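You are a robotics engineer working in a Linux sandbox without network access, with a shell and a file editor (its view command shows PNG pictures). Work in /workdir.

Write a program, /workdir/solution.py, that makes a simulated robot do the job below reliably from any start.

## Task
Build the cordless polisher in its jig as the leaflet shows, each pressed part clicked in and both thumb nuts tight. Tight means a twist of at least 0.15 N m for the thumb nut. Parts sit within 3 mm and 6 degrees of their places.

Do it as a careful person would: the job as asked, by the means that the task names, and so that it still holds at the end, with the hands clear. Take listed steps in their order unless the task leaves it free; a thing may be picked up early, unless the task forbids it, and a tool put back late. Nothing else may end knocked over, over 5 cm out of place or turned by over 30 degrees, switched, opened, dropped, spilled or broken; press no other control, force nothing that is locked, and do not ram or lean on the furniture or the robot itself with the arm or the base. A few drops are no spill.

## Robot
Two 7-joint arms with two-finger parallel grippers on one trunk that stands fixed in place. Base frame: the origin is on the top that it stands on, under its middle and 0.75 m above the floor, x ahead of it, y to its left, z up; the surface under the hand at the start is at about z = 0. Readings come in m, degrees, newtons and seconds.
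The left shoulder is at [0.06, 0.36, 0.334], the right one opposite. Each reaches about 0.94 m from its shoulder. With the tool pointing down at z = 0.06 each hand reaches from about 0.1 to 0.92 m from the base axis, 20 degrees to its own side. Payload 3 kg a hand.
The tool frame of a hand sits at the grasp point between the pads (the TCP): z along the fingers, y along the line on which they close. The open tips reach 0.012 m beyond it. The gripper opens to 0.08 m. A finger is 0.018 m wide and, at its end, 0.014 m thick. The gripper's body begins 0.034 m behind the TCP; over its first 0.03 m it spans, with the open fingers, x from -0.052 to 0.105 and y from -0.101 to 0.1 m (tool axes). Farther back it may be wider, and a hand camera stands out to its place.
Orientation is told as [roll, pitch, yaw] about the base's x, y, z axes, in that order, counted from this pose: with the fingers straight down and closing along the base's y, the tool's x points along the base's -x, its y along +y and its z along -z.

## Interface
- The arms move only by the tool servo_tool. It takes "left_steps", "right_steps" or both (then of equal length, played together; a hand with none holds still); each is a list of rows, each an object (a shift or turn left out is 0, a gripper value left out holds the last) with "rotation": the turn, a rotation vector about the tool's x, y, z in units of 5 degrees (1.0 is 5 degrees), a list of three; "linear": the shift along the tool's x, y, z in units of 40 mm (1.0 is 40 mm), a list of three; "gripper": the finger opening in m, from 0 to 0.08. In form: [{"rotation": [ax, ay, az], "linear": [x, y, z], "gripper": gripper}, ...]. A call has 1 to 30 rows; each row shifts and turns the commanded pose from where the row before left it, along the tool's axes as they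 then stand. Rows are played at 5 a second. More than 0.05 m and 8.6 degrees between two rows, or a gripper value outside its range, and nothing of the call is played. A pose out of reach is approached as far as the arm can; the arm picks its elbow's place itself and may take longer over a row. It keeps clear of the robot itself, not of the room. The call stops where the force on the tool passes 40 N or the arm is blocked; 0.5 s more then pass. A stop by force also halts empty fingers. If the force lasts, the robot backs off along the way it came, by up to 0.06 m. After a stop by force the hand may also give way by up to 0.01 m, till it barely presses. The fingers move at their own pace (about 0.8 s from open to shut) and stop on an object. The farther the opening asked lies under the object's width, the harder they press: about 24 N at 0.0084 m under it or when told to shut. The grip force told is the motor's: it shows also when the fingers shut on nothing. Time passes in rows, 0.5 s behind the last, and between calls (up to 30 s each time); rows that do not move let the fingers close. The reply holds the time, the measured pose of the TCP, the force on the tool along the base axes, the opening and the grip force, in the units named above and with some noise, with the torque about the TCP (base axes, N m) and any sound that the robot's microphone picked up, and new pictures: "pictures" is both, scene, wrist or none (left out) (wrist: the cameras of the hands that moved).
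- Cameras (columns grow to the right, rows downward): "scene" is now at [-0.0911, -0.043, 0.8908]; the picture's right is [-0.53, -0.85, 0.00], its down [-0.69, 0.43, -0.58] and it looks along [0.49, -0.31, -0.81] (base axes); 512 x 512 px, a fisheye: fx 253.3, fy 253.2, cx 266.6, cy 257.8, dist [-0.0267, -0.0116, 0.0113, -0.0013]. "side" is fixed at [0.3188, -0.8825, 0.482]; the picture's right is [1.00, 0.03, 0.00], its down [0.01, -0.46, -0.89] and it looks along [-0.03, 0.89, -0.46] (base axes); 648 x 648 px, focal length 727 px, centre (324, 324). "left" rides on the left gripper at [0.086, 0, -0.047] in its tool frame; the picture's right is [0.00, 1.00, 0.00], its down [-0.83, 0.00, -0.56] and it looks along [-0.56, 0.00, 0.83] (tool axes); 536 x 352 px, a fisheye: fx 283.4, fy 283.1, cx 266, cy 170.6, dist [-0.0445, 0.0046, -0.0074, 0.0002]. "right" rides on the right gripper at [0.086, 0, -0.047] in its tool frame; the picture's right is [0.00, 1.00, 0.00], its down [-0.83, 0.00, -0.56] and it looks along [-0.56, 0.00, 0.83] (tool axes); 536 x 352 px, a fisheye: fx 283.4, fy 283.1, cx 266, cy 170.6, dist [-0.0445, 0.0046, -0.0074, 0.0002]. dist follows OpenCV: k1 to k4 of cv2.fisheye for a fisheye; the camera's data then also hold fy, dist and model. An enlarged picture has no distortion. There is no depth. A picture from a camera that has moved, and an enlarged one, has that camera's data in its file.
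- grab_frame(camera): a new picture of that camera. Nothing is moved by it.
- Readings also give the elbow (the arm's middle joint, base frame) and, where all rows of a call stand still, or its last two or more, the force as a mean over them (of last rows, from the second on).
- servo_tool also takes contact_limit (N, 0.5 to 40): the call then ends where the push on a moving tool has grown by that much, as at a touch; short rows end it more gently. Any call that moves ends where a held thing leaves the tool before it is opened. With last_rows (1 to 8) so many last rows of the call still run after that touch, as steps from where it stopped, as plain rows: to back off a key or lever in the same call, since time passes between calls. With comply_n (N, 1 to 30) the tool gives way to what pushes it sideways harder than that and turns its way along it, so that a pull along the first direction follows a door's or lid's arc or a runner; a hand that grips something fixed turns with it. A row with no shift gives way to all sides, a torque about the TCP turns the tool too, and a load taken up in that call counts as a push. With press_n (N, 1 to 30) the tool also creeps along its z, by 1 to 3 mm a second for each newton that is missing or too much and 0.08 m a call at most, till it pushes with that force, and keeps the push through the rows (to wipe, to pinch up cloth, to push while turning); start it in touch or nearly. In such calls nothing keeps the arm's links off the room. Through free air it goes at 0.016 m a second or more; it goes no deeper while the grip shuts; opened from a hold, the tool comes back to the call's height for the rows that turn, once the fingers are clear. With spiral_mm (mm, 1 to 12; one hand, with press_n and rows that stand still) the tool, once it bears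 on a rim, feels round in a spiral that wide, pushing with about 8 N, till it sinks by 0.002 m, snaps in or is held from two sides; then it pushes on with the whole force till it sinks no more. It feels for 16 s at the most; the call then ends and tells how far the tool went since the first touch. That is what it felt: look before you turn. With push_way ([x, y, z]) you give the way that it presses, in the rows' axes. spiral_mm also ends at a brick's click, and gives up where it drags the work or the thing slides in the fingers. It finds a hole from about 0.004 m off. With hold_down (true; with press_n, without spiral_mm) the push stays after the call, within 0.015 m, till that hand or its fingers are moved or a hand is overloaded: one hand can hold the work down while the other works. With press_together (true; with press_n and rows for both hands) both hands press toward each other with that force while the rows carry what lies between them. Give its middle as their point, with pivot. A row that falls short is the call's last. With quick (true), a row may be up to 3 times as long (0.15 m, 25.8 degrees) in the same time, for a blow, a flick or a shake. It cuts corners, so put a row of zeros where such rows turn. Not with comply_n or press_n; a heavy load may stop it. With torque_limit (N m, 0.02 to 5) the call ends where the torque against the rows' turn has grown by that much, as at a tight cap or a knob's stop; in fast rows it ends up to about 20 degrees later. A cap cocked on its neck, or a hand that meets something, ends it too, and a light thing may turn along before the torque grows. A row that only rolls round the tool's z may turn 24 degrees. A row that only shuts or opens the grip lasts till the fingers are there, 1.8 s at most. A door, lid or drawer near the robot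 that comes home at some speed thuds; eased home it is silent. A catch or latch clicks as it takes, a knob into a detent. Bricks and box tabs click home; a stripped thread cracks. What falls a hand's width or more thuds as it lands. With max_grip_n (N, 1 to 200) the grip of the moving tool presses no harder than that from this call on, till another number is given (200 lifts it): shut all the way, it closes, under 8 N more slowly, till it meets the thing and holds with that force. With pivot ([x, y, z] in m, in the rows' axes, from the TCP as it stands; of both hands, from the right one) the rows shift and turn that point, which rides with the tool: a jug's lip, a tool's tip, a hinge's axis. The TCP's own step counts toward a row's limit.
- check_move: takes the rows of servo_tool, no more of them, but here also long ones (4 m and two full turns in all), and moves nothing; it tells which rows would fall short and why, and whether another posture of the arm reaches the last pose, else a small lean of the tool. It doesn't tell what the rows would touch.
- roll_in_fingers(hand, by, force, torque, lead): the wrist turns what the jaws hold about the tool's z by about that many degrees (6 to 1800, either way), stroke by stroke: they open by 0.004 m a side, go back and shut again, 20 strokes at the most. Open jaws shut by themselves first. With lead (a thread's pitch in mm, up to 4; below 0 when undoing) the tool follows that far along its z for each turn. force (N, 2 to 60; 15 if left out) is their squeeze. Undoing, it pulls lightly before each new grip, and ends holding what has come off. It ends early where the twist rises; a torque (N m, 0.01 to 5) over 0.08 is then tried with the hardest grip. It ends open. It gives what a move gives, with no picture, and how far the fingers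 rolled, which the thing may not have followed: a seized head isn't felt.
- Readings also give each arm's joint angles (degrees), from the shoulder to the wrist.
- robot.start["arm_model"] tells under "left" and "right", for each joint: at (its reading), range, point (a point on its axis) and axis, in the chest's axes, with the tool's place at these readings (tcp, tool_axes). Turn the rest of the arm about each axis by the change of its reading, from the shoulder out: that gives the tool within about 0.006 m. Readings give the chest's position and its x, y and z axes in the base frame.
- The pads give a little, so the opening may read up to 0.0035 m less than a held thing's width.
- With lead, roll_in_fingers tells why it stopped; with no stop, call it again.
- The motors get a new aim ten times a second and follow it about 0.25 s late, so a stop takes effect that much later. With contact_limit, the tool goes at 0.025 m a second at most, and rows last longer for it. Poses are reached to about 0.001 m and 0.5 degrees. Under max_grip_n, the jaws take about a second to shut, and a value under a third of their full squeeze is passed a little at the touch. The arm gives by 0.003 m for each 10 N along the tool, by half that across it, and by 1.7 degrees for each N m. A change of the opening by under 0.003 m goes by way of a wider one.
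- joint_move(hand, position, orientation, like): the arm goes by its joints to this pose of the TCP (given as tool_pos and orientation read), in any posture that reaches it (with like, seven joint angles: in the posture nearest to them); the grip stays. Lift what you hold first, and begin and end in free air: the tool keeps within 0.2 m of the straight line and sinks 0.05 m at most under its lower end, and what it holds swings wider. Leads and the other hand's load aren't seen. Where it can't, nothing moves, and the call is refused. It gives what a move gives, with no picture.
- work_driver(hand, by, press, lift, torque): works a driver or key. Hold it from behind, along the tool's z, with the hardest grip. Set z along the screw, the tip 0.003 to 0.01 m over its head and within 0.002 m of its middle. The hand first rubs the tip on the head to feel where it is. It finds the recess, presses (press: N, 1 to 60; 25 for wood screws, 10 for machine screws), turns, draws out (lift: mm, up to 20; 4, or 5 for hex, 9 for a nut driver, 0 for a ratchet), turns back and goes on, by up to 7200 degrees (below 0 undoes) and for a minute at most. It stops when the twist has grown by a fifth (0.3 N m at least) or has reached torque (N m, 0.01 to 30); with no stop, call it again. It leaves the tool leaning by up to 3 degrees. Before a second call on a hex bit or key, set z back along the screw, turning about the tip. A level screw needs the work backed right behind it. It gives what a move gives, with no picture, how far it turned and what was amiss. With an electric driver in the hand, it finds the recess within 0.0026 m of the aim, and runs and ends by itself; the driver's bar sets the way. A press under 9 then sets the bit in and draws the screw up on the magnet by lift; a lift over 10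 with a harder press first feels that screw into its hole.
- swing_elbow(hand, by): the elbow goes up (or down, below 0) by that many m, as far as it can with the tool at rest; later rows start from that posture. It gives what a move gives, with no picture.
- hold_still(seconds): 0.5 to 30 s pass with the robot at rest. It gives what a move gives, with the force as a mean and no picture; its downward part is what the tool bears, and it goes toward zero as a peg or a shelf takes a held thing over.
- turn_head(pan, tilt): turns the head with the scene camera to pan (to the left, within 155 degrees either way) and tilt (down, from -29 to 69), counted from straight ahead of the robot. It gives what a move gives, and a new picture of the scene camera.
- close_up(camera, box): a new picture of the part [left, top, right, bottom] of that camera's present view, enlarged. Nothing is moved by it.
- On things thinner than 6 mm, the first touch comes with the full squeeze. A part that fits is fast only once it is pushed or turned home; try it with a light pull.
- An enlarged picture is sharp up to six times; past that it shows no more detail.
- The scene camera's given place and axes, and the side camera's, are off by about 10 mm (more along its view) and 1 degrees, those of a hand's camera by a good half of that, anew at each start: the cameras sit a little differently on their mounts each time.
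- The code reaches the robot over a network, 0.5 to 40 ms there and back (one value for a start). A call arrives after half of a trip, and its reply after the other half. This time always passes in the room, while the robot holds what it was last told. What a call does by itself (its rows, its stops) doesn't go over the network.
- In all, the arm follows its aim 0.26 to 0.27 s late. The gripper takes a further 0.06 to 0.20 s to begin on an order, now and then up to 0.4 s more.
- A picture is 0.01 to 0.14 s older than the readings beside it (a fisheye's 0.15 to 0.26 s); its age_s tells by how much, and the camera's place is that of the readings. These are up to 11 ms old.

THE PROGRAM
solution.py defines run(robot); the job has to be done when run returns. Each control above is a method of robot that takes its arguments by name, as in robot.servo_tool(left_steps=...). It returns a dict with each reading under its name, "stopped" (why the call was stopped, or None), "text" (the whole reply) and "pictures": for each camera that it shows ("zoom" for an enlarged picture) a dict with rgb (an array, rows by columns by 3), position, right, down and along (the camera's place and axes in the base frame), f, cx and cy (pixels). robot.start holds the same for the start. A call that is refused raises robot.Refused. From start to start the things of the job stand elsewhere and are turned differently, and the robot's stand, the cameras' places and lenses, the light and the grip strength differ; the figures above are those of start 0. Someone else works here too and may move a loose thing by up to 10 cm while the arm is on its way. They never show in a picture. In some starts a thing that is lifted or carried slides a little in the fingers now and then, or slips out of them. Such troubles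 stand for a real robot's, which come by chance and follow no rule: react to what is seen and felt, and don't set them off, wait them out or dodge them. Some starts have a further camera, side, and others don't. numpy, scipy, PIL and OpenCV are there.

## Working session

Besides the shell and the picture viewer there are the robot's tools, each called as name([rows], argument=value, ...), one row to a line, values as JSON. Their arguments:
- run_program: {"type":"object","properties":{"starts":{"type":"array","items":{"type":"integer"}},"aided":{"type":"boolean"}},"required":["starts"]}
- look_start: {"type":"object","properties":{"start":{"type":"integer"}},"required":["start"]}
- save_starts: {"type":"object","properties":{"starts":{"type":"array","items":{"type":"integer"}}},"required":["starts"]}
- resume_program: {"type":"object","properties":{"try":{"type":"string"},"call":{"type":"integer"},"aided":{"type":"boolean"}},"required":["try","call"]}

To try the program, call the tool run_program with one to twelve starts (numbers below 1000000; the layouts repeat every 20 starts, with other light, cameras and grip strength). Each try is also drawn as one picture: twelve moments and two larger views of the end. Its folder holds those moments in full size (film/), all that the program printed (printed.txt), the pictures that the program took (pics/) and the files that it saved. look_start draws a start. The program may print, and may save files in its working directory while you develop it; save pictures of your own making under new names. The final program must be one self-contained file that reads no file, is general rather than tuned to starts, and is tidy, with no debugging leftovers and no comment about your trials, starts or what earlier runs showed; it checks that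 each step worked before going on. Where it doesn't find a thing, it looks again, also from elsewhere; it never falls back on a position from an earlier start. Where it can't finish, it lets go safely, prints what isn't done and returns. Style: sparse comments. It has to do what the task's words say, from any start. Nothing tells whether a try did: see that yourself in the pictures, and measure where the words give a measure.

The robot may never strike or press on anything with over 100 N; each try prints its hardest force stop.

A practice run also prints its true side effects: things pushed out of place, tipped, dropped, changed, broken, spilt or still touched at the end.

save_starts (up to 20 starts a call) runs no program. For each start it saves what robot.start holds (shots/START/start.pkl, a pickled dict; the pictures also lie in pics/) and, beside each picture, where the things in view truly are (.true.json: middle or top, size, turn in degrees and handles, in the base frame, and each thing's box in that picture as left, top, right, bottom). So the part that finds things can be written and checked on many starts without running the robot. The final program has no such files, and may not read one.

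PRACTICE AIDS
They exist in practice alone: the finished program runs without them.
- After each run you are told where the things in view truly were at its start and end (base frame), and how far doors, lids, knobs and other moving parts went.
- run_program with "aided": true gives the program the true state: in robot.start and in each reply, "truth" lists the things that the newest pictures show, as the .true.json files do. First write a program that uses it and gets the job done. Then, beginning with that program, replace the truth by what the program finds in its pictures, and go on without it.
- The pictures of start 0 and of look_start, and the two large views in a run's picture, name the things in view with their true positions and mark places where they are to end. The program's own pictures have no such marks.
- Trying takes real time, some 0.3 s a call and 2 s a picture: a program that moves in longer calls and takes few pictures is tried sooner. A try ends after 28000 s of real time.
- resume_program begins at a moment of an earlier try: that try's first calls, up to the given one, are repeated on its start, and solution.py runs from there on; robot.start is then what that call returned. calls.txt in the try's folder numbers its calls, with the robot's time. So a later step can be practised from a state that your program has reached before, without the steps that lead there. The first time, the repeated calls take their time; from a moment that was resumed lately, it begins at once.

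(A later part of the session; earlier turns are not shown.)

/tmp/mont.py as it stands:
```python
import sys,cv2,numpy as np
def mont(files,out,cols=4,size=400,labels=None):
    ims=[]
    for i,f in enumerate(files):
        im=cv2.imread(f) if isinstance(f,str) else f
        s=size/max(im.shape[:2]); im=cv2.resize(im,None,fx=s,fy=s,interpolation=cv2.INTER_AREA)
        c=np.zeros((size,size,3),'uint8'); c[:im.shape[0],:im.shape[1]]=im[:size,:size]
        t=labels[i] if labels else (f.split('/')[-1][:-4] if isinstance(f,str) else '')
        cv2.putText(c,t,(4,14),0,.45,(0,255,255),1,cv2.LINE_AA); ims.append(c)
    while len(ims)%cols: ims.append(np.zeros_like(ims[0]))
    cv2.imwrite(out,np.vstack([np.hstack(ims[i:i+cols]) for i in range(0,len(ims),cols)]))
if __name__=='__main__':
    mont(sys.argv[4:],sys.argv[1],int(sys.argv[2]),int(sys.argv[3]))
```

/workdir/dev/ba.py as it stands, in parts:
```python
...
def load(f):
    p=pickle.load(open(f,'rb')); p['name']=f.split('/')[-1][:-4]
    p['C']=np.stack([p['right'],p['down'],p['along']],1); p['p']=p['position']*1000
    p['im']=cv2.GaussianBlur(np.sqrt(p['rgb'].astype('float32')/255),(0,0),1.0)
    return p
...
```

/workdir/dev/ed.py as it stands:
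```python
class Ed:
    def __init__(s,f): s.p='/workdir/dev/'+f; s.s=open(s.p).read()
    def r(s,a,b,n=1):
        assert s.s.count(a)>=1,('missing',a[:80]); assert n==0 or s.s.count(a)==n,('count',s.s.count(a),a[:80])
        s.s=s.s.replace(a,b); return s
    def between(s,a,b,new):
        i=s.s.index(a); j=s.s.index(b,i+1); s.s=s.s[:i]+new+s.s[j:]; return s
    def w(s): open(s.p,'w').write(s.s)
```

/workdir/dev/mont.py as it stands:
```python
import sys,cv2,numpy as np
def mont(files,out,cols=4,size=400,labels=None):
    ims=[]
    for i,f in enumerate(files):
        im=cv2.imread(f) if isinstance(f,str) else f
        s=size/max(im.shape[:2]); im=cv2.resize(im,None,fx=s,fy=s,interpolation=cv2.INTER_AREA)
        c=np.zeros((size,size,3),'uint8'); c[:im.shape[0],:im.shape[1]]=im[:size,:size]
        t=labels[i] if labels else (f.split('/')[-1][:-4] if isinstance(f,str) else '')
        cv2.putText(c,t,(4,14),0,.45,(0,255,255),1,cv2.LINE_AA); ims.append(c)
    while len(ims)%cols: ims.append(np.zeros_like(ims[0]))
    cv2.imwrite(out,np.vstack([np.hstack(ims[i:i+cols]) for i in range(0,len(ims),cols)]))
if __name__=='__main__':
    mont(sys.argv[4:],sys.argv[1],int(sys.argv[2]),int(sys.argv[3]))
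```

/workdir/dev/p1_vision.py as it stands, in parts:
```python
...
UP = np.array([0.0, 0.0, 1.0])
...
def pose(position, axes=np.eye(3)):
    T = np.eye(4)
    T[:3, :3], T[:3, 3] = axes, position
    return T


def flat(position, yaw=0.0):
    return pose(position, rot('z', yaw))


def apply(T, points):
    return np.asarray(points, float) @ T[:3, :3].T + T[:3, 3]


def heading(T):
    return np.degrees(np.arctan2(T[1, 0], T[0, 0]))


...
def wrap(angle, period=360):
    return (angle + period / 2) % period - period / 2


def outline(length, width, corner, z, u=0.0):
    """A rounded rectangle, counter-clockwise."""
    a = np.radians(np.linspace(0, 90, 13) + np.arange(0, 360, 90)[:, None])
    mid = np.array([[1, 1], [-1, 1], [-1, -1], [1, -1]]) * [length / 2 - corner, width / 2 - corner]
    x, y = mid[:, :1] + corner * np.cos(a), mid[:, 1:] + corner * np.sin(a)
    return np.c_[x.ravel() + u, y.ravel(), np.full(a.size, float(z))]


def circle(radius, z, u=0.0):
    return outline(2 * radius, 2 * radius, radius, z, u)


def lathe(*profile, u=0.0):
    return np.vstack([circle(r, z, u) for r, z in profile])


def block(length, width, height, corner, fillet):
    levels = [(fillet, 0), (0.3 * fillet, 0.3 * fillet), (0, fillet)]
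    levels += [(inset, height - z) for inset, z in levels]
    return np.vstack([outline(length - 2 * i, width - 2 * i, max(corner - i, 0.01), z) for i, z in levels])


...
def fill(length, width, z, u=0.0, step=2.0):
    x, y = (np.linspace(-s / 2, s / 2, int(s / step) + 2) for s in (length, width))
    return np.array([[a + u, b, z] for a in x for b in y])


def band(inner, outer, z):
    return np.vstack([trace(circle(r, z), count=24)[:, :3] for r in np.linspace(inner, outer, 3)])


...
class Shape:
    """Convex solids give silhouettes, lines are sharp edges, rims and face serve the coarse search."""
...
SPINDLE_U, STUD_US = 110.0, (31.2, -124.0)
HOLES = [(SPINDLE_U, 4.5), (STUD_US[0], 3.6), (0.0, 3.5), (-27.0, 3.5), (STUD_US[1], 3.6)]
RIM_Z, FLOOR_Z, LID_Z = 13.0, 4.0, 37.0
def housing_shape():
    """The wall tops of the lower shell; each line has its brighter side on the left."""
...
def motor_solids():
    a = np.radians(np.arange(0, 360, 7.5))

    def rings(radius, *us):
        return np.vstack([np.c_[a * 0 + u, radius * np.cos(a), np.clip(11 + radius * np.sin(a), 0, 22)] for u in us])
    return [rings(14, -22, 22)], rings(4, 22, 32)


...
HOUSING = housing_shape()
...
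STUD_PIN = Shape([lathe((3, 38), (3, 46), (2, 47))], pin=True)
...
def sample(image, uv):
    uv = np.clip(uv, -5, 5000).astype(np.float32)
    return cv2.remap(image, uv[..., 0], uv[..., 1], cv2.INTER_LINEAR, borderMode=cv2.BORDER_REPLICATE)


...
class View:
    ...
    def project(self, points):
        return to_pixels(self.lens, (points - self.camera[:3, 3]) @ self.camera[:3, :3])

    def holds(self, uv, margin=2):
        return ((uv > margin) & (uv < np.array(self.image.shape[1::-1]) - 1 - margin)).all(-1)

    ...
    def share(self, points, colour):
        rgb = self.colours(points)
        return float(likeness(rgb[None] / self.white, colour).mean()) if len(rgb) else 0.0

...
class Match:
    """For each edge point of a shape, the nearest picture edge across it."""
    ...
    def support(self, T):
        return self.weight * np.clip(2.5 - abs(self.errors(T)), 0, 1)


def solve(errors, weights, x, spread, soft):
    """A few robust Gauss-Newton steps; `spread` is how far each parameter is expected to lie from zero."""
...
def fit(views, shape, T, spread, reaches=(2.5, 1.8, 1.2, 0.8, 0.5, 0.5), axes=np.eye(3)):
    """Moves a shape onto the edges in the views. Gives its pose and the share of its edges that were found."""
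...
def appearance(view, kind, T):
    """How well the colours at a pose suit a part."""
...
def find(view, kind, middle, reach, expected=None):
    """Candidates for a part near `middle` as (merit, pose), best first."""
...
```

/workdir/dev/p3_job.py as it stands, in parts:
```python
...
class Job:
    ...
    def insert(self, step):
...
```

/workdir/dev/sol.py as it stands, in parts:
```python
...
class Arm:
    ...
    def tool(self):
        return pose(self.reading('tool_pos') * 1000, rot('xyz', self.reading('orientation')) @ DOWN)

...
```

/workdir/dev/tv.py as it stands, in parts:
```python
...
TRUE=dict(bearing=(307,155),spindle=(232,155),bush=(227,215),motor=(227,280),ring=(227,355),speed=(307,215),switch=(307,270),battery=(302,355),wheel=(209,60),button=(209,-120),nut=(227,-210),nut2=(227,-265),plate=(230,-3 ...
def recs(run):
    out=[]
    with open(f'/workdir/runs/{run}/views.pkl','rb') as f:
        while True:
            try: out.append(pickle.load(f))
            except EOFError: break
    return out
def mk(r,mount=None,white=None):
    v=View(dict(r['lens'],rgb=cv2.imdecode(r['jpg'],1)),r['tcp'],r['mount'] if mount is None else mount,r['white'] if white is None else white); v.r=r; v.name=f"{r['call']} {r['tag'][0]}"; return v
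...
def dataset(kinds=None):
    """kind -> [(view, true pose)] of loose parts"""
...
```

View /tmp/a.png

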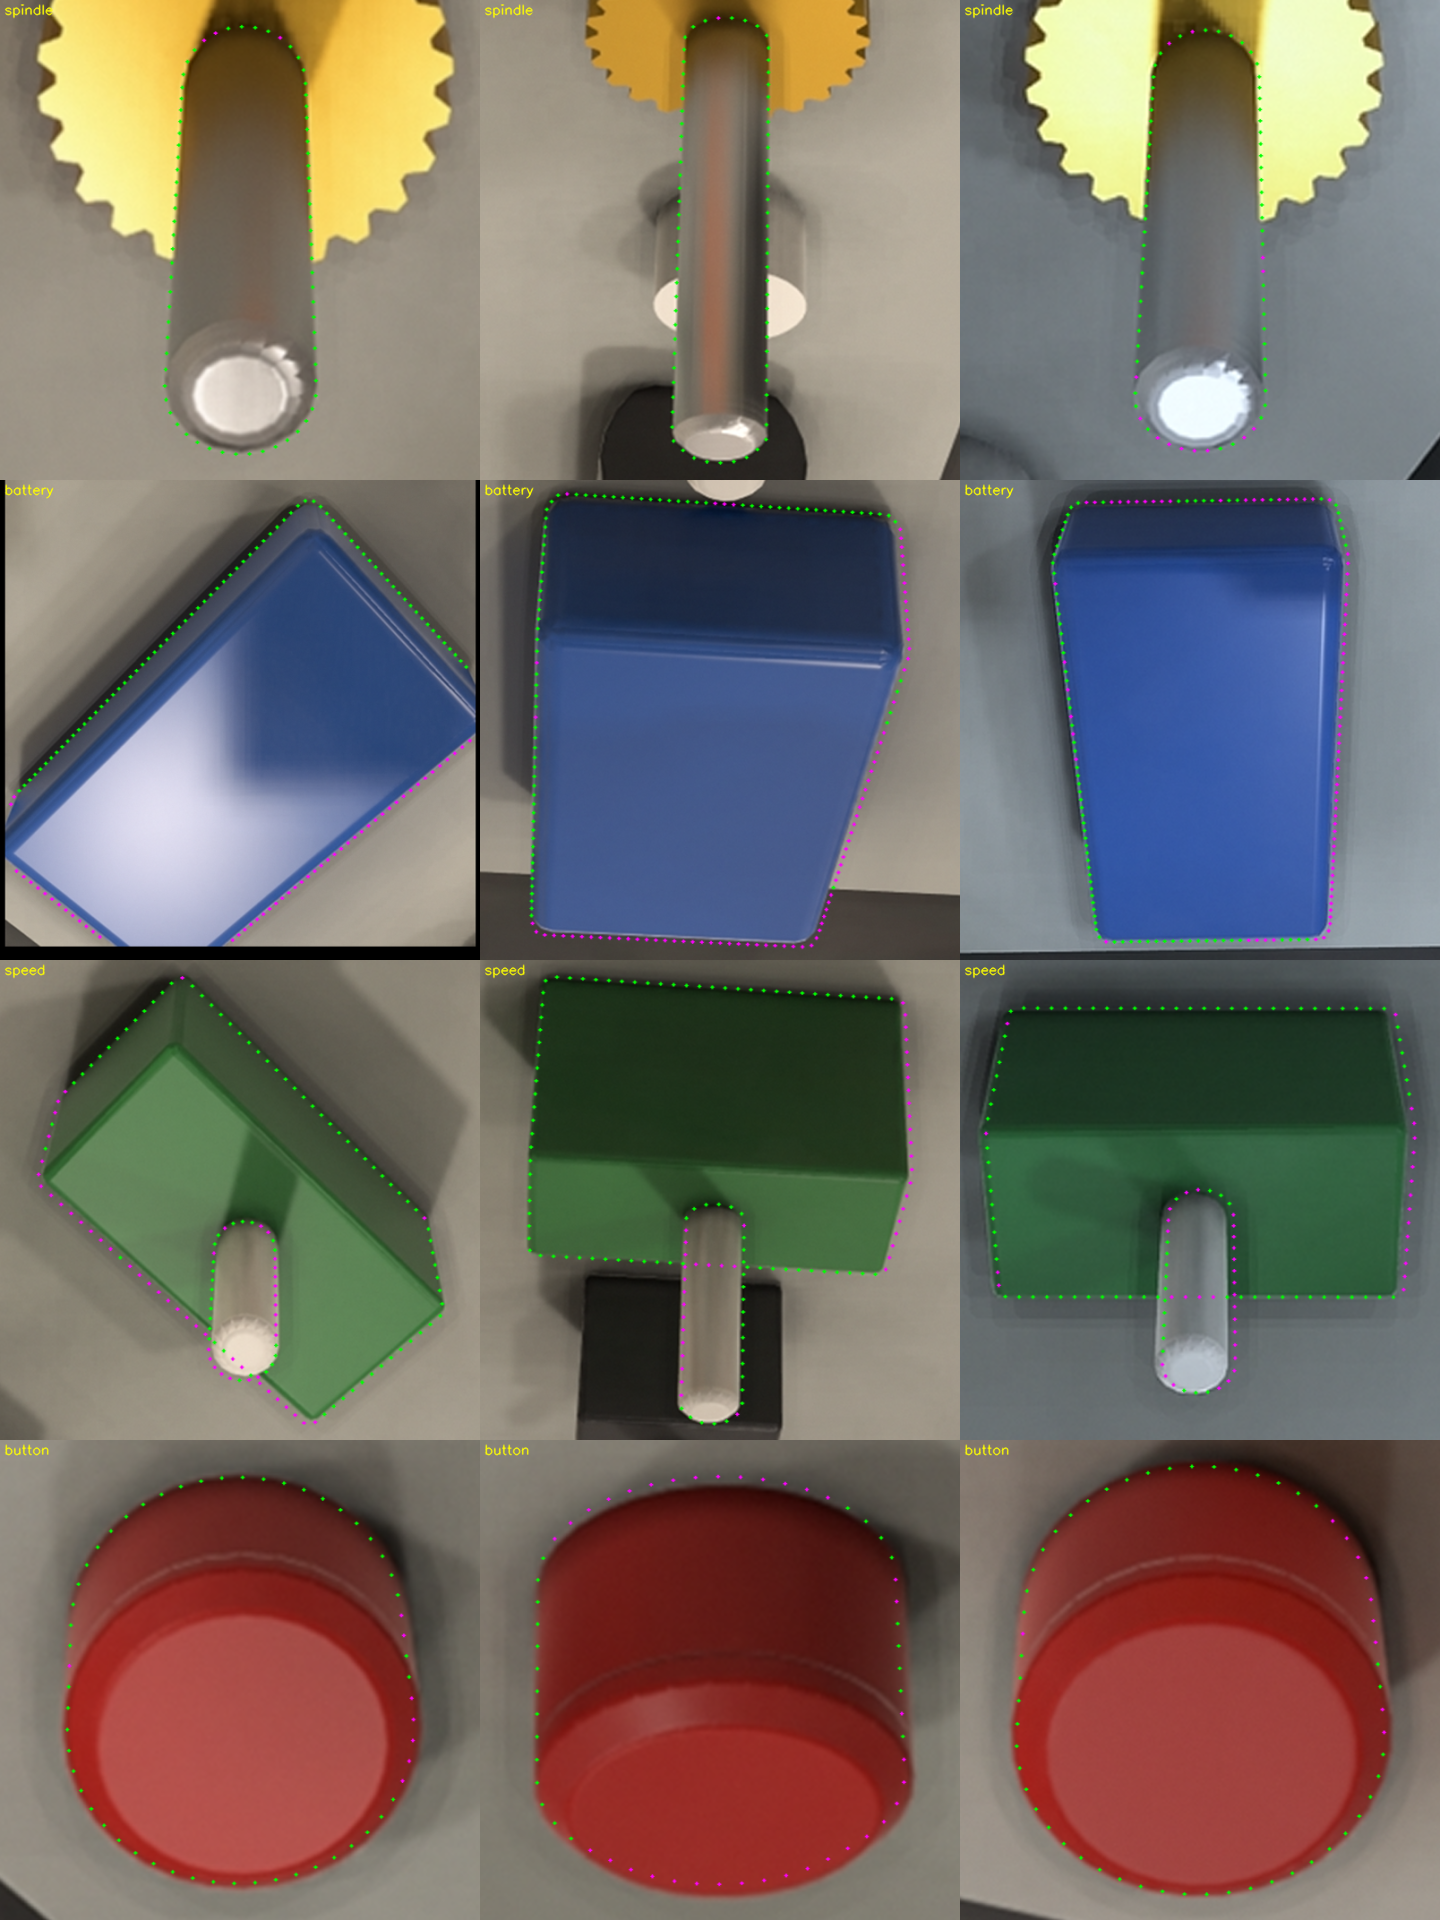

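```bash
cd /workdir; cat > dev/opt.py <<'E'
import sys; sys.path.insert(0,'/workdir/dev')
from tv import *
def can(r,h,u0,u1):
    a=np.radians(np.arange(0,360,7.5))
    return np.vstack([np.c_[a*0+u,r*np.cos(a),np.clip(11+r*np.sin(a),11-h/2,11+h/2)] for u in (u0,u1)])
M=dict(
 spindle=(lambda r,z0,z1,r2,z2:[lathe((r,z0),(r,z1),(r2,z2)),circle(r2,z2)],[4,16,56.5,2.6,58]),
 battery=(lambda l,w,h,c,f:[block(l,w,h,c,f)],[68,38,20,2,2]),
 speed=(lambda l,w,h,c,f,r,t:[block(l,w,h,c,f),lathe((r,h),(r,t-.7),(r-.7,t))],[18,36,22,.8,.8,2.8,43]),
 switch=(lambda l,w,h,c,f,r,t:[block(l,w,h,c,f),lathe((r,h),(r,t-.7),(r-.7,t))],[16,24,20,.8,.8,2.8,43]),
 button=(lambda r,z,r2,z2,z0:[lathe((r,z0),(r,z),(r2,z2)),circle(r2,z2)],[8.4,10.8,6.8,12,0]),
 wheel=(lambda r,z,r2,z2,z0:[lathe((r,z0),(r,z),(r2,z2))],[7.8,10,6.8,11,0]),
 nut=(lambda r,z,h:[lathe((r,0),(r,z-.5),(r-.5,z)),circle(h,z)],[9.7,12,3.2]),
 bush=(lambda r,z,h:[lathe((r,0),(r,z)),circle(h,z),circle(r,z)],[9,12,4.4]),
 ring=(lambda r,z,h:[lathe((r,0),(r,z)),circle(h,z),circle(r,z)],[16,12,4.3]),
 bearing=(lambda r,z,a,b,c:[lathe((r,0),(r,z))]+[circle(q,z) for q in (a,b,c)],[13,11,11,8.8,6.9]),
 motor=(lambda r,h,u0,u1,u2,rc:[can(r,h,u1,u2),can(rc,h,u0,u1)],[14,22,-22,-16,22,14]),
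 plate=(lambda r,z0,z1,r2,z2,p,t:[lathe((r,z0),(r,z1),(r2,z2)),lathe((p,z2),(p,t-1),(p-1,t))],[25,15,20,24.3,21,4,27]),
 pad=(lambda r0,z1,r2,z2,r3,z3:[lathe((r0,0),(r0,z1),(r2,z2),(r3,z3)),circle(r3,z3)],[25,8,28,18,25.5,22]),
 lid=(lambda l,w,h,c,a,b,d,e,f,r1,r2,r3:[block(l,w,h,c,.5)]+[circle(r,h,u) for u,r in ((a,r1),(b,r2),(d,r3),(e,r3),(f,r2))],[274,56,24,14,110,31.2,0,-27,-124,4.5,3.6,3.5]),
)
def optimise(k,data,f,p0,sig=1.0,tint=None):
    p0=np.array(p0,float); n=len(p0); x=np.zeros(n+2*len(data))
    for reach in (1.5,1.0,.8,.6,.6):
        G=[]
        for i,(v,T) in enumerate(data):
            Ti=pose(T[:3,3]+np.r_[x[n+2*i:n+2*i+2],0],T[:3,:3])
            for j,piece in enumerate(f(*(p0+x[:n]))):
                m=Match(v,Shape([piece]),Ti,reach)
                if not len(m.points): continue
                c=v.project(apply(Ti,piece)).mean(0); N=m.normal*np.sign(((m.target-c)*m.normal).sum(1))[:,None]
                G.append((i,j,N,(m.target*N).sum(1),m.weight,np.hypot(.5,.12*m.scale)))
        def err(x):
            P=f(*(p0+x[:n])); out=[]
            for i,j,N,d,w,s in G:
                v,T=data[i]; out.append(((v.project(apply(T,P[j])+np.r_[x[n+2*i:n+2*i+2],0])@N.T).max(0)-d)/s)
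            return np.concatenate(out)
        W=np.concatenate([g[4] for g in G])
        x=solve(err,W*.1,x,[sig]*n+[.3]*(2*len(data)),1+2*(reach-.5))
    e=err(x); sup=W*np.clip(2.5-abs(e),0,1); J=np.concatenate([[g[1]]*len(g[4]) for g in G])
    print(k,len(data),p0+x[:n],'off mean',x[n:].reshape(-1,2).mean(0),'sd',x[n:].reshape(-1,2).std(0),'support',np.array([sup[J==j].mean() for j in np.unique(J)]))
if __name__=='__main__':
    D=dataset()
    for k in (sys.argv[1].split(',') if len(sys.argv)>1 else M): optimise(k,D[k],*M[k])
E
python dev/opt.py
```

```text
spindle 5 [ 3.95 15.83 56.74  2.42 58.04] off mean [ 0.01 -0.02] sd [0.13 0.06] support [0.94 0.85]
battery 4 [67.61 37.68 19.8   2.89  2.12] off mean [ 0.29 -0.13] sd [0.16 0.21] support [0.99]
speed 4 [17.99 35.77 22.14  1.16  1.09  2.81 42.97] off mean [ 0.27 -0.03] sd [0.18 0.32] support [0.95 0.92]
switch 4 [15.92 23.71 19.89  0.97  0.84  2.81 42.87] off mean [0.15 0.02] sd [0.15 0.3 ] support [0.92 0.97]
button 4 [ 8.41 10.9   6.8  12.44  0.42] off mean [ 0.19 -0.05] sd [0.09 0.15] support [0.99 0.98]
wheel 4 [ 7.99  8.86  7.05 11.03  0.22] off mean [ 0.08 -0.1 ] sd [0.14 0.09] support [0.98]
nut 6 [ 9.76 12.16  3.33] off mean [ 0.31 -0.17] sd [0.28 0.13] support [0.9 1. ]
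bush 5 [ 9.   11.47  4.35] off mean [-0.07  0.04] sd [0.18 0.16] support [0.85 0.81 0.89]
ring 2 [15.96 11.97  4.29] off mean [ 0.22 -0.1 ] sd [0.1  0.06] support [0.94 1.   1.  ]
bearing 5 [12.96 11.16 10.95  8.71  6.84] off mean [-0.1  -0.01] sd [0.22 0.16] support [0.96 1.   1.   1.  ]
motor 5 [ 13.92  21.57 -21.72 -15.5   21.56  13.72] off mean [0.17 0.01] sd [0.12 0.12] support [0.65 0.93]
plate 2 [24.88 15.17 20.   24.88 21.33  3.89 27.  ] off mean [ 0.17 -0.12] sd [0.08 0.11] support [0.95 0.97]
pad 2 [25.58  8.   27.86 18.51 25.08 22.34] off mean [ 0.35 -0.17] sd [0.1  0.01] support [0.94 0.94]
lid 9 [ 273.59   56.16   24.08   12.59  109.71   30.76   -0.3   -27.29 -124.32    4.64    3.45    3.47] off mean [ 0.17 -0.13] sd [0.16 0.15] support [0.84 1.   0.96 1.   1.   0.92]
```

```bash
cd /workdir; for s in 1 4; do grep -A16 "== top shell" runs/021_start$s/printed.txt | cut -c1-230; done; echo; grep -A16 "== motor" runs/021_start2/printed.txt | cut -c1-230; grep "CAL" runs/021_start[12]/printed.txt; grep -h "housing" runs/021_start1/printed.txt
```

```text
 356 == top shell call 208
 356    seen {'bearing': [], 'spindle': [(0.57, [374, -335])], 'bush': [], 'motor': [], 'switch': [], 'speed': [], 'battery': [], 'lid': [(0.94, [316, -327])], 'nut': [(0.99, [227, -265]), (0.98, [227, -210]), (0.58, [228, 149])],
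 364    plan -89.8 0 70 margin 3 tried 1 room 9.4
 366    inspect [(0.84, '[ 316.25 -327.93    6.45] 90.19')] [0.84, 0.84]
 369    settle 1 [-0.57  0.1   0.65]
 372    grip [-0.05  0.53  0.05] gap 55.4 27.8
 376    hold 0.97 [ 1.23 -0.1  -0.1 ] [0.02 0.18 0.1 ] TRUE-off [-0.38  0.63 -0.25] yaw -90.0 tilt 0
 381    settle 4 [0.06 0.02 0.21 0.36 0.02 0.62]
 381    *** heard: pop
 382    entry -3.9 [ 0.8 -0.8 -0.3]
 385    seat 14.2 [0.6 1.1 0.9] [0.04 0.55]
 389    STOP servo_tool stopped in row 4 (left hand): the force on the tool passed its limit at 40 N (the readings are from after the stop); the commanded pose is now the measured one
top shell: stopped in row 4 (left hand): the force on the tool passed its limit at 40 N (the readings are from after the stop); the commanded pose is now the measured one
Stopped: stopped in row 4 (left hand): the force on the tool passed its limit at 40 N (the readings are from after the stop); the commanded pose is now the measured one
Not done: first thumb nut, second thumb nut, power button, speed wheel, balance ring, backing plate, polishing pad
 380 == top shell call 242
 380    seen {'bearing': [], 'spindle': [(0.56, [372, -333])], 'bush': [], 'motor': [], 'switch': [], 'speed': [], 'battery': [], 'lid': [(0.75, [316, -327])], 'nut': [(0.96, [226, -264]), (0.96, [227, -209])], 'button': [(1.0, [2
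 388    plan -90.1 0 70 margin 3 tried 1 room 8.6
 391    inspect [(0.82, '[ 316.17 -327.27    6.02] 89.92')] [0.82, 0.82]
 393    settle 1 [-0.13 -0.4  -0.68]
 397    grip [ 0.43  1.97 -1.22] gap 55.7 28.1
 401    hold 0.96 [ 0.7  -0.03 -0.13] [0.03 0.07 0.2 ] TRUE-off [-0.4  -0.15  0.09] yaw -90.0 tilt 0
 406    settle 5 [ 1.17  0.38 -0.18  0.82  0.38  0.64]
 408    entry -5.1 [0.2 0.1 0.1]
 411    seat -0.1 [-1.3  0.   5.2] [ 0.33 -0.85]
 416    placed 0.73 [ 0.14 -0.    0.04] -0.09 app 1.00
 416    missing clicks 0
 416 == first thumb nut call 268
 416    plan -105.0 0 33.5 margin 3 tried 1 room 8.7
 418    inspect [(0.92, '[ 227.89 -210.28    6.02] 0.00')] [0.92, 0.4]
 422    settle 4 [ 0.09  0.06 -0.18]
 425    grip [-0.49  0.68  0.18] gap 17.8 28.1

 249 == motor call 120
motor: the motor cannot be reached
motor: the motor cannot be reached
motor: the motor cannot be reached
motor: the motor cannot be reached
Stopped: the motor cannot be reached
Not done: motor, switch, speed control, battery pack, top shell, first thumb nut, second thumb nut, power button, speed wheel, balance ring, backing plate, polishing pad
runs/021_start1/printed.txt:  30 CAL left [ 3.45  0.35 -4.35 -0.48 -0.1   0.08] [272.04 -29.97   6.45] 90.17 [0.83 0.74 0.82 0.9 ]
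runs/021_start1/printed.txt: 113 CAL right [ 2.23 -3.25 -4.83 -0.07 -0.38  0.25] [271.95 -30.08   5.36] 89.95 [0.79 0.81 0.72 0.88]
runs/021_start2/printed.txt:  28 CAL left [-2.73 -2.69 -7.24  0.24 -0.06 -0.18] [271.74 -29.7    6.31] 89.99 [0.87 0.73 0.74 0.83]
runs/021_start2/printed.txt: 109 CAL right [-1.88 -0.13 -8.56  0.42  0.35  0.47] [271.77 -29.64   5.17] 90.02 [0.8  0.78 0.73 0.89]
 185    housing 0.85 [271.9  -30.01   5.36] 89.95
 217    housing 0.71 [271.34 -29.99   5.36] 90.02
 266    housing 0.72 [271.28 -29.27   5.36] 90.01
 294    housing 0.82 [271.25 -29.49   5.36] 90.02
 319    housing 0.68 [271.88 -30.43   5.36] 90.08
 345    housing 0.27 [271.87 -30.63   5.36] 90.12
 356    housing 0.52 [271.99 -30.82   5.36] 90.10
```

```bash
cd /workdir; sed -n '/== power button/,$p' runs/021_start4/printed.txt | cut -c1-200 | head -48; grep -c "pop" runs/0*/printed.txt | grep -v ":0"; grep -h -B3 -A3 "pop" runs/01[6-9]*/printed.txt runs/020*/printed.txt | cut -c1-200 | head -70
```

```text
 675 == power button call 375
 675    plan -165.0 0 31 margin 3 tried 1 room 10.0
 679    inspect [(0.81, '[ 209.17 -120.13    6.02] 0.00')] [0.79, 0.3]
 681    settle 1 [-0.03  0.35 -0.88]
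 684    grip [-0.17 -1.27  0.48] gap 15.9 28.0
 688    hold 0.94 [-0.91  0.06 -1.06] [-0.08 -1.65  0.02] TRUE-off [ 0.06 -1.49  0.49] yaw -10.0 tilt 1
 688    pin 1.0 [-0.26 -0.22  0.  ] [271.67 -57.15]
 690    settle 1 [-0.04  0.07 -0.9 ]
 692    entry -0.9 [-0.2  0.5  0.7]
 692    *** heard: pop, snap
 698    STOP servo_tool stopped in row 5 (left hand): it sank and bears again, or is held from two sides; the commanded pose is now the measured one
 698    SPIRAL -9.7 [0.1  0.83]
 700    seat -0.9 [-0.5  1.4  5.6] [0.3  0.63]
 707    tamp button 6 0.6 [0.  0.  1.2]
 708    tamp button 14 -0.1 [-2.1  1.4 12.8]
 709    tamp button 22 -0.5 [-2.7  2.1 26.8]
 712    placed 1.0 [0.16 1.59 3.89] 0.00 app 1.00
 716    tamp spindle 6 0.1 [-0.7  0.7  0.9]
 717    tamp spindle 14 0.1 [ 0.6 -0.3 -0.1]
 722    tamp speed 6 0.4 [ 0.7 -0.3  0.1]
 723    tamp speed 14 0.2 [-0.1  0.6  1.2]
 727    tamp button 6 0.6 [-0.7 -0.8  1.7]
 729    tamp button 14 0.5 [-0.2 -0.2  2.3]
 730    missing clicks 1
 730 == speed wheel call 412
 733    plan -195.0 0 30 margin 3 tried 1 room 12.7
 737    inspect [(0.96, '[209.35  59.66   6.5 ] 0.00')] [0.96, 0.0]
 738    settle 0 [ 0.38 -0.29 -4.3 ]
 741    grip [ 0.65  0.64 -1.7 ] gap 14.9 27.9
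 746    hold 0.87 [-0.89  0.05  0.14] [ 0.01 -3.69 -0.  ] TRUE-off [-0.17 -0.45  0.2 ] yaw 14.0 tilt 1
 746    pin 1.0 [ 0.09 -0.47  0.  ] [272.06 -30.4 ]
 748    settle 1 [-0.22 -0.06  0.11]
 750    entry -1.2 [0.3 0.8 0.4]
 750    *** heard: snap
 752    STOP servo_tool stopped in row 5 (left hand): it sank and bears again, or is held from two sides; the commanded pose is now the measured one
 752    SPIRAL -8.6 [-0.59  0.24]
 753    seat 0.4 [-1.   3.   6.4] [-0.49  0.14]
 759    tamp wheel 6 1.0 [-0.4  0.2 -0.4]
 761    tamp wheel 14 1.0 [ 0.  -0.8 -0.5]
 762    tamp wheel 22 0.7 [-5.1  4.  17.8]
 764    placed 0.89 [-0.33  0.25  1.76] 0.00 app 1.00
 768    tamp spindle 6 0.3 [ 0.2 -1.   0.8]
 770    tamp spindle 14 0.2 [0.7 0.5 0.7]
 774    tamp wheel 6 0.7 [-1.1  0.6 -0.3]
 775    tamp wheel 14 0.5 [-2.6  1.3 12.5]
 780    tamp button 6 0.5 [-0.4 -0.6  0.8]
 781    tamp button 14 -0.0 [-0.6  1.  11. ]
 782    missing clicks 1
runs/009_start0/printed.txt:1
runs/010_start0/printed.txt:1
runs/019_start0/printed.txt:2
runs/020_start0/printed.txt:1
runs/021_start1/printed.txt:2
runs/021_start3/printed.txt:1
runs/021_start4/printed.txt:2
   fine [[-0.5, -0.4], [0.8, -0.2], [0.1, 0.5], [0.1, 0.5]]
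472 grip     [ 209.2 -119.6   18.9] [-0.1, 0.1, 0.1] F [ 0.2  0.2 -0.7] M [0.0, -0.02, -0.01] gap 16.3 24.1 
   fine [[0.7, 0.1], [0.8, -0.1], [-0.2, 0.4], [-0.7, -0.4]]
      *** heard: snap, pop [272.2 -56.7  56.6] 483.0
483 down     [272.2 -56.7  56.6] [-0.2, 0.0, -89.9] F [ 0.  -0.3 -0.1] M [0.03, 0.02, 0.04] gap 16.3 24.4 stopped in row 10 (left hand): touch
485 press8   [272.8 -57.5  56.1] [-0.1, -0.2, -89.9] F [-0.4 -0.2  6.6] M [0.0, -0.01, 0.01] gap 16.3 24.4 
486 press14  [273.  -57.8  55.9] [-0.1, -0.2, -89.9] F [-1.3  0.9 14.7] M [0.04, -0.01, -0.01] gap 16.3 23.9 
--
   fine [[0.0, 0.3]]
      *** heard: snap [272.6  79.4  87.6] 590.0
590 down     [272.6  79.4  87.6] [-0.1, -0.2, -90.2] F [ 0.4 -0.4  1. ] M [0.02, -0.02, -0.01] gap 48.4 23.6 stopped in row 8 (left hand): touch
      *** heard: snap, pop [271.1  80.5  75.7] 599.1
599 spiral   [271.1  80.5  75.7] [-0.2, -1.3, -90.2] F [-0.1 -1.2  0.2] M [-0.07, 0.0, 0.0] gap 48.5 23.2 the left tool went since the first touch: [-0.0014, 0.001, -0.012]
601 press8   [271.4  80.2  75.2] [-0.3, -1.2, -90.2] F [-0.7  2.2 14.4] M [-0.01, 0.08, -0.02] gap 48.5 24.0 
603 press14  [271.9  79.9  75.1] [-0.5, -1.1, -90.2] F [ 0.9  1.9 12.1] M [0.08, -0.08, 0.0] gap 48.5 23.4 
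--
    [271.7  92.4  71.8] [0.2 1.2 0. ]
    [271.7  92.4  71.8] [ 0.4  0.2 -0.1]
    [271.7  92.4  71.8] [0.5 1.5 0. ]
      *** heard: pop [272.2  91.2  71.6] 102.4
    [272.2  91.2  71.6] [ 0.4  0.1 -0.1]
   jump 0.8s [ 0.5  0.3 -0.1] [0.2, -0.1, 90.2] [ 61.2  13.5   2.9 139.7  -1.1  26.9 -25.3] None
      *** heard: snap [272.   80.4  80.5] 107.7
```

```bash
cd /workdir; cat > /tmp/t8.py <<'E'
import sys; sys.path.insert(0,'/workdir/dev')
from opt import *
C4=pickle.load(open('dev/cal4.pkl','rb')); data=[]
for s in (1,2,3,4):
    for r in recs(f'021_start{s}'):
        if r['tag'][0]=='cal' and (s,r['hand'])!=(4,'right'):
            m,T=C4[s,r['hand']]; data.append((mk(r,m),T))
for u in STUD_US:
    d=[(v,T) for v,T in data if v.holds(v.project(apply(T,[u,0,45])),20) and np.linalg.norm(apply(T,[u,0,45])-v.camera[:3,3])<200]
    optimise('stud',d,lambda u,r,z1,r2,z2:[lathe((r,38),(r,z1),(r2,z2),u=u),circle(r2,z2,u)],[u,3,46,2,47])
    e=[fit([v],STUD_PIN,T@flat([u,0,0]),[2,2,0,0,0,0]) for v,T in d]
    print(np.array([np.r_[(f[0]-T@flat([u,0,0]))[:2,3],f[1]] for f,(v,T) in zip(e,d)]).T)
def sup(line,tint=HOUSING.tint):
    sh=Shape(lines=[line],tint=tint); return np.mean(np.concatenate([Match(v,sh,T,.5).support(T) for v,T in data]))
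from scipy.optimize import minimize
for p0,sg in (([274.4,56.4,12.7,13],1),([267.5,49.5,9.3,13],-1)):
    r=minimize(lambda p:-sup(outline(*p)[::sg]),p0,method='Nelder-Mead',options=dict(maxfev=60,initial_simplex=np.vstack([p0,p0+np.diag([.4,.4,1,.3])]))); print(r.x,-r.fun,sup(outline(*p0)[::sg]))
E
python /tmp/t8.py
```

```text
stud 14 [31.08  3.04 44.93  1.95 47.14] off mean [ 0.13 -0.  ] sd [0.11 0.15] support [0.87 0.9 ]
[[-0.01  0.29  0.4  -0.08  0.23  0.58 -0.06  0.05  0.05  0.17 -0.14  0.05  0.22  0.37]
 [-0.2  -0.28 -0.14 -0.18 -0.3  -0.22 -0.3  -0.9   0.09 -0.18 -0.29 -0.95  0.14 -0.25]
 [ 0.96  0.85  0.88  1.    0.94  0.88  0.98  0.92  0.74  0.93  1.    0.97  0.91  0.85]]
stud 13 [-123.94    2.97   45.31    1.91   47.25] off mean [-0.03  0.  ] sd [0.11 0.21] support [0.9  0.89]
[[ 0.11  0.14  0.   -0.18 -0.03  0.1  -0.06 -0.13 -0.54 -0.07  0.07 -0.19 -0.13]
 [ 0.65  0.24 -0.3   0.09  0.66 -0.   -0.1   0.04 -0.01  0.21 -0.04  0.2   0.61]
 [ 0.75  0.94  0.95  0.8   0.76  0.93  1.    0.9   0.48  0.93  0.92  0.8   0.72]]
[274.47  56.56  12.97  12.89] 0.9496109118839157 0.932990650374233
[267.59  49.23   8.87  12.61] 0.6619783685311965 0.6143802577440548
```

```bash
cd /workdir; cat > /tmp/e.py <<'E'
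import sys; sys.path.insert(0,'/workdir/dev')
from ed import Ed
e=Ed('p1_vision.py')
e.r("SPINDLE_U, STUD_US = 110.0, (31.2, -124.0)","SPINDLE_U, STUD_US = 110.0, (31.0, -124.0)")
e.r("HOLES = [(SPINDLE_U, 4.5), (STUD_US[0], 3.6), (0.0, 3.5), (-27.0, 3.5), (STUD_US[1], 3.6)]","HOLES = [(SPINDLE_U, 4.6), (STUD_US[0], 3.45), (0.0, 3.45), (-27.0, 3.45), (STUD_US[1], 3.45)]")
e.r("outline(274, 56, 14, RIM_Z), outline(268, 50, 11, RIM_Z)[::-1],","outline(274.4, 56.4, 13, RIM_Z), outline(267.6, 49.3, 9, RIM_Z - 0.3)[::-1],")
e.between("def motor_solids():","HUES =",'''def can(radius, start, end):
    """A lying cylinder with flats above and below."""
    a = np.radians(np.arange(0, 360, 7.5))
    return np.vstack([np.c_[a * 0 + u, radius * np.cos(a), np.clip(11 + radius * np.sin(a), 0.2, 21.8)]
                      for u in (start, end)])


def rod(radius, bottom, top, end_radius, chamfer):
    return lathe((radius, bottom), (radius, top - chamfer), (end_radius, top))


def pin_shape(radius, bottom, top, end_radius, chamfer):
    return Shape([rod(radius, bottom, top, end_radius, chamfer)], [circle(end_radius, top)], pin=True)


HOUSING = housing_shape()
SPINDLE_PIN = pin_shape(4, 50, 62.3, 2.45, 1.3)
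STUD_PIN = pin_shape(3, 38, 47.1, 1.95, 2)
STEM_PIN = pin_shape(2.8, 38, 47, 2.1, 0.7)
PLATE_PIN = Shape([lathe((24.9, 65), (24.9, 71.2)), rod(3.9, 71, 77, 2.9, 1)])
HOLE = Shape(rims=[circle(3.7, 24)], face=band(0.5, 2.2, 24), colour='black')
SHAPES = {
    'bearing': Shape([lathe((13, 0), (13, 11.1))], [circle(r, 11.1) for r in (11, 8.7, 6.85)],
                     [circle(r, 11) for r in (13, 11, 8.8, 6.9)], band(7.5, 12.5, 11), 'grey'),
    'spindle': Shape([rod(4, 15.9, 58, 2.45, 1.3)], [circle(2.45, 58)], [circle(12.6, 16), circle(3.8, 57.5)],
                     band(6, 11, 16), 'brass'),
    'bush': Shape([lathe((9, 0), (9, 11.8))], [circle(4.35, 11.8), circle(9, 11.8)], [circle(9, 12), circle(4.4, 12)],
                  band(5.3, 8.2, 12), 'white'),
    'motor': Shape([can(13.9, -21.7, 21.6), can(13.75, -21.7, -15.5)], [outline(37.1, 17.4, 0.1, 21.8, 3.05)],
                   [outline(37.1, 17.4, 0.1, 21.8, 3.05), outline(6.2, 18, 0.1, 21.8, -18.6)],
                   fill(2.5, 13, 21.8, -18.8), 'black', 360),
    'switch': Shape([block(15.9, 23.8, 19.9, 1, 0.85), rod(2.8, 20, 43, 2.1, 0.7)], [], [outline(16, 24, 0.8, 19.7)],
                    fill(13, 21, 20), 'black', 180),
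    'speed': Shape([block(17.9, 35.8, 22, 1.1, 1), rod(2.8, 22, 43, 2.1, 0.7)], [], [outline(18, 36, 0.8, 21.7)],
                   fill(15, 33, 22), 'green', 180),
    'battery': Shape([block(67.6, 37.7, 19.8, 2.9, 2.1)], [], [outline(67.2, 37.2, 2.5, 19.2)],
                     fill(64, 34, 20, step=4), 'blue', 180),
    'lid': Shape([block(274, 56, 24, 12.7, 0.5)], [circle(r, 24, u) for u, r in HOLES], [],
                 fill(250, 44, 24, step=10), 'black', 360),
    'nut': Shape([rod(9.75, 0, 12.1, 9.25, 0.5)], [circle(3.3, 12.1)], [circle(9.5, 12), circle(3.2, 12)],
                 band(4.2, 8.5, 12), 'brass'),
    'button': Shape([rod(8.4, 0.3, 12.4, 6.8, 1.5)], [circle(6.8, 12.4)], [circle(8.2, 11)], band(1.5, 6.2, 12), 'red'),
    'wheel': Shape([rod(8, 0.2, 11, 7.05, 2.1)], [], [circle(7.5, 10.5)], band(1.5, 6, 11), 'yellow'),
    'ring': Shape([lathe((16, 0), (16, 12))], [circle(4.3, 12), circle(16, 12)], [circle(16, 12), circle(4.3, 12)],
                  band(6, 14.5, 12), 'grey'),
    'plate': Shape([lathe((24.9, 15.1), (24.9, 21.2)), rod(3.9, 21, 27, 2.9, 1)], [], [circle(25, 21)],
                   band(8, 23, 21), 'blue'),
    'pad': Shape([lathe((25.5, 0), (25.5, 8), (27.9, 18.5), (25.1, 22.3))], [circle(25.1, 22.3)], [circle(27.5, 19)],
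                 band(5, 24, 22), 'yellow'),
}
''')
e.r('''        self.noise = float''','''        self.clear = np.ones(self.image.shape[:2], np.float32)
        self.noise = float''')
e.r('''    def scale(self, point):''','''    def hide(self, points):
        """Leaves the edges behind a solid out of later fits."""
        hull = cv2.convexHull(np.clip(self.project(points), -5000, 5000).astype(np.int32))
        cv2.fillConvexPoly(self.clear, hull, 0)
        cv2.polylines(self.clear, [hull], True, 0, int(2 * self.scale(points.mean(0))) + 1)

    def scale(self, point):''')
e.r("        inside = view.holds(uv, reach + 2)\n","        inside = view.holds(uv, reach + 2) & (sample(view.clear, uv[None])[0] > 0.5)\n")
e.r("yaws = np.arange(0, 180, min(10, 150 / radius / density))","yaws = np.arange(0, shape.period, min(10, 150 / radius / density))")
e.between('''    suit = min(1.0, view.share''','''def find(''','''    suit = min(1.0, view.share(apply(T, shape.face), shape.colour) / 0.5)
    if kind == 'motor':
        suit *= 1 - 0.5 * view.share(apply(T, fill(30, 12, 22, 4)), 'black')
    return suit


''')
e.between('''    if kind == 'motor':
        guesses +=''','''def find_housing''','''    found = []
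    for T in guesses + ([] if expected is None else [expected]):
        if appearance(view, kind, T) > 0.3:
            T, support = fit([view], shape, T, [5, 5, 0, 0, 0, 8 if shape.period else 0])
            seen = Match(view, shape, T, 0.5).seen
            found.append((support * appearance(view, kind, T) * min(1, seen / (0.5 if kind == 'lid' else 0.95)), T))
    return sorted(found, key=lambda f: -f[0])


''')
e.w()
E
python /tmp/e.py
cat > /tmp/t9.py <<'E'
import sys; sys.path.insert(0,'/workdir/dev')
from tv import *
TRUE['lid']=(316,-327.4)
D=dataset()
for k in D:
    out=[]
    for v,T in D[k]:
        c=find(v,k,T[:3,3]+[3,-4,0],15)
        if not c: out.append('none'); continue
        d=(c[0][1]-T)[:2,3]; other=[m for m,U in c if np.linalg.norm((U-c[0][1])[:3,3])>2 or abs(wrap(heading(U)-heading(c[0][1]),SHAPES[k].period or 1))>5]
        out.append(f"{c[0][0]:.2f}({d[0]:.1f},{d[1]:.1f})"+(f"/{other[0]:.2f}" if other else ''))
    print(k,*out)
C4=pickle.load(open('dev/cal4.pkl','rb')); import collections
tr=collections.defaultdict(list); fa=collections.defaultdict(list); t=time.time(); n=0
for s in (1,2,3,4):
    for r in recs(f'021_start{s}'):
        if r['tag'][0]=='survey' and r['call']<51:
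            v=mk(r,C4[s,r['hand']][0]); n+=1
            origin,ahead=v.camera[:3,3],-v.tool[:3,0]*[1,1,0]; mid=origin*[1,1,0]+ahead*.55*origin[2]+6*UP
            for k in SHAPES:
                got=set()
                for m,T in find(v,k,mid,.7*origin[2]):
                    d=[(np.linalg.norm(T[:2,3]-TRUE[q]),q) for q in TRUE if q.startswith(k)]; e,q=min(d)
                    if e<12:
                        if q not in got: tr[k].append(f'{m:.2f}'+(f'({e:.0f})' if e>1.5 else '')); got.add(q)
                    elif m>.45: fa[k].append(f'{m:.2f}@{T[0,3]:.0f},{T[1,3]:.0f}')
print('per view',(time.time()-t)/n)
for k in SHAPES: print(k,*tr[k],'| FALSE',*sorted(fa[k])[::-1][:5])
E
python /tmp/t9.py
```

```text
bearing 0.97(-0.1,-0.2)/0.12 0.95(-0.2,-0.1)/0.29 0.99(-0.1,0.1)/0.10 1.00(-0.4,0.2)/0.09 0.99(0.3,0.2)/0.10
spindle 0.98(0.0,-0.1)/0.40 0.91(-0.1,0.2)/0.59 0.57(0.0,-0.0)/0.35 0.87(-0.2,0.1)/0.41 0.90(0.2,-0.0)/0.40
bush 0.94(0.1,-0.2)/0.20 0.32(12.1,3.8)/0.32 0.98(-0.2,-0.2)/0.14 0.98(0.0,-0.1)/0.18 0.99(0.2,0.2)/0.31
motor 0.82(0.4,-0.2)/0.42 0.78(0.1,-0.1)/0.34 0.81(0.2,0.1)/0.43 0.82(0.3,0.2)/0.45 0.79(0.4,-0.0)/0.44
switch 0.75(0.4,-0.3)/0.35 0.91(-0.0,-0.4)/0.38 0.97(0.1,0.0)/0.34 0.97(0.2,0.5)/0.37
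speed 0.97(0.1,-0.5)/0.21 0.96(0.3,-0.0)/0.37 0.94(0.1,0.5)/0.42 0.94(0.6,0.0)/0.38
battery 0.83(0.0,-0.2)/0.52 0.98(0.4,-0.5)/0.57 0.99(0.2,-0.1)/0.58 1.00(0.5,0.2)/0.58
lid 0.90(-0.0,0.0)/0.18 0.98(0.3,-0.0) 0.80(0.0,-0.0)/0.64 0.99(0.2,0.0) 0.77(-0.1,-0.1)/0.15 0.70(-0.0,-0.3)/0.60 0.83(0.3,-0.4) 0.85(0.3,-0.2) 0.84(0.2,0.2)
nut 0.97(-0.1,-0.0)/0.41 0.97(0.2,-0.3)/0.42 0.95(0.2,-0.4)/0.39 0.94(0.3,-0.2)/0.35 0.94(0.9,-0.3)/0.37 0.97(0.4,0.0)/0.34
button 0.98(0.1,-0.0)/0.16 0.97(0.1,-0.4)/0.36 1.00(0.3,0.1)/0.33 1.00(0.2,0.0)/0.28
wheel 0.97(0.2,-0.2) 1.00(0.3,0.0)/0.28 0.99(0.1,-0.1)/0.65 0.97(-0.2,-0.2)
ring 0.94(0.3,-0.2)/0.22 0.99(0.1,-0.1)/0.23
plate 0.98(0.1,-0.3)/0.14 0.94(0.3,-0.2)/0.38
pad 0.95(0.5,-0.2)/0.25 0.91(0.3,-0.2)/0.19
per view 17.269575089216232
bearing 0.83 0.95 0.82 0.95 0.83 0.95 0.84 0.93 | FALSE 0.56@438,85 0.46@229,212
spindle 0.89 0.75 0.87 0.77 0.88 0.73 0.85 0.70 | FALSE 0.55@372,-333 0.51@374,-330 0.51@373,-329 0.47@372,-330 0.47@372,-329
bush 0.85 0.94 0.84 0.86 0.94 0.80 0.82 0.94 0.82 0.85 0.92 0.82 | FALSE 0.49@307,155
motor 0.74 0.78 0.70 0.78 0.68 0.75 0.68 0.74 | FALSE 0.77@303,215 0.69@305,215 0.59@309,216 0.59@285,-55 0.57@259,-28
switch 0.94 0.96 0.94 0.95 0.95 0.96 0.92 0.89 | FALSE 0.53@228,258 0.50@365,-284 0.45@306,253
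speed 0.91 0.91 0.93 0.95 0.90 0.95 0.91 0.94 0.99 0.94 0.90 0.93 | FALSE 0.47@307,198 0.47@306,197
battery 0.89 0.77 0.86 0.76 0.83 0.73 0.89 0.93 | FALSE 0.48@286,375 0.47@319,372 0.47@303,313 0.46@314,373 0.46@313,374
lid 0.95 0.91 0.86 0.88 0.85 0.75 0.86 0.85 0.84 0.75 0.87 0.77 | FALSE
nut 0.97 0.96 0.97 0.96 0.64 0.95 0.94 0.93 0.92 0.72 1.00 1.00 1.00 0.94 0.81 0.92 0.91 0.86 0.84 0.64 | FALSE 0.65@229,149 0.65@228,149 0.57@395,-337 0.56@234,148 0.54@232,160
button 0.82 0.78 0.84 0.85 0.91 0.70 0.88 0.55 | FALSE
wheel 0.97 0.89 0.95 0.88 0.99 0.61 0.96 0.79 | FALSE 0.72@227,-268 0.70@227,-213 0.69@228,153 0.68@237,153 0.67@442,358
ring 0.98 0.95 0.97 0.92 0.99 0.96 0.96 0.96 | FALSE 0.56@307,146 0.53@307,147 0.51@306,149 0.48@305,148 0.48@305,148
plate 0.88 0.78 0.84 0.78 0.91 0.80 0.83 0.86 | FALSE 0.52@231,-333 0.52@230,-333 0.48@231,-333
pad 0.97 0.94 0.97 0.91 0.97 0.95 0.97 0.93 | FALSE
```

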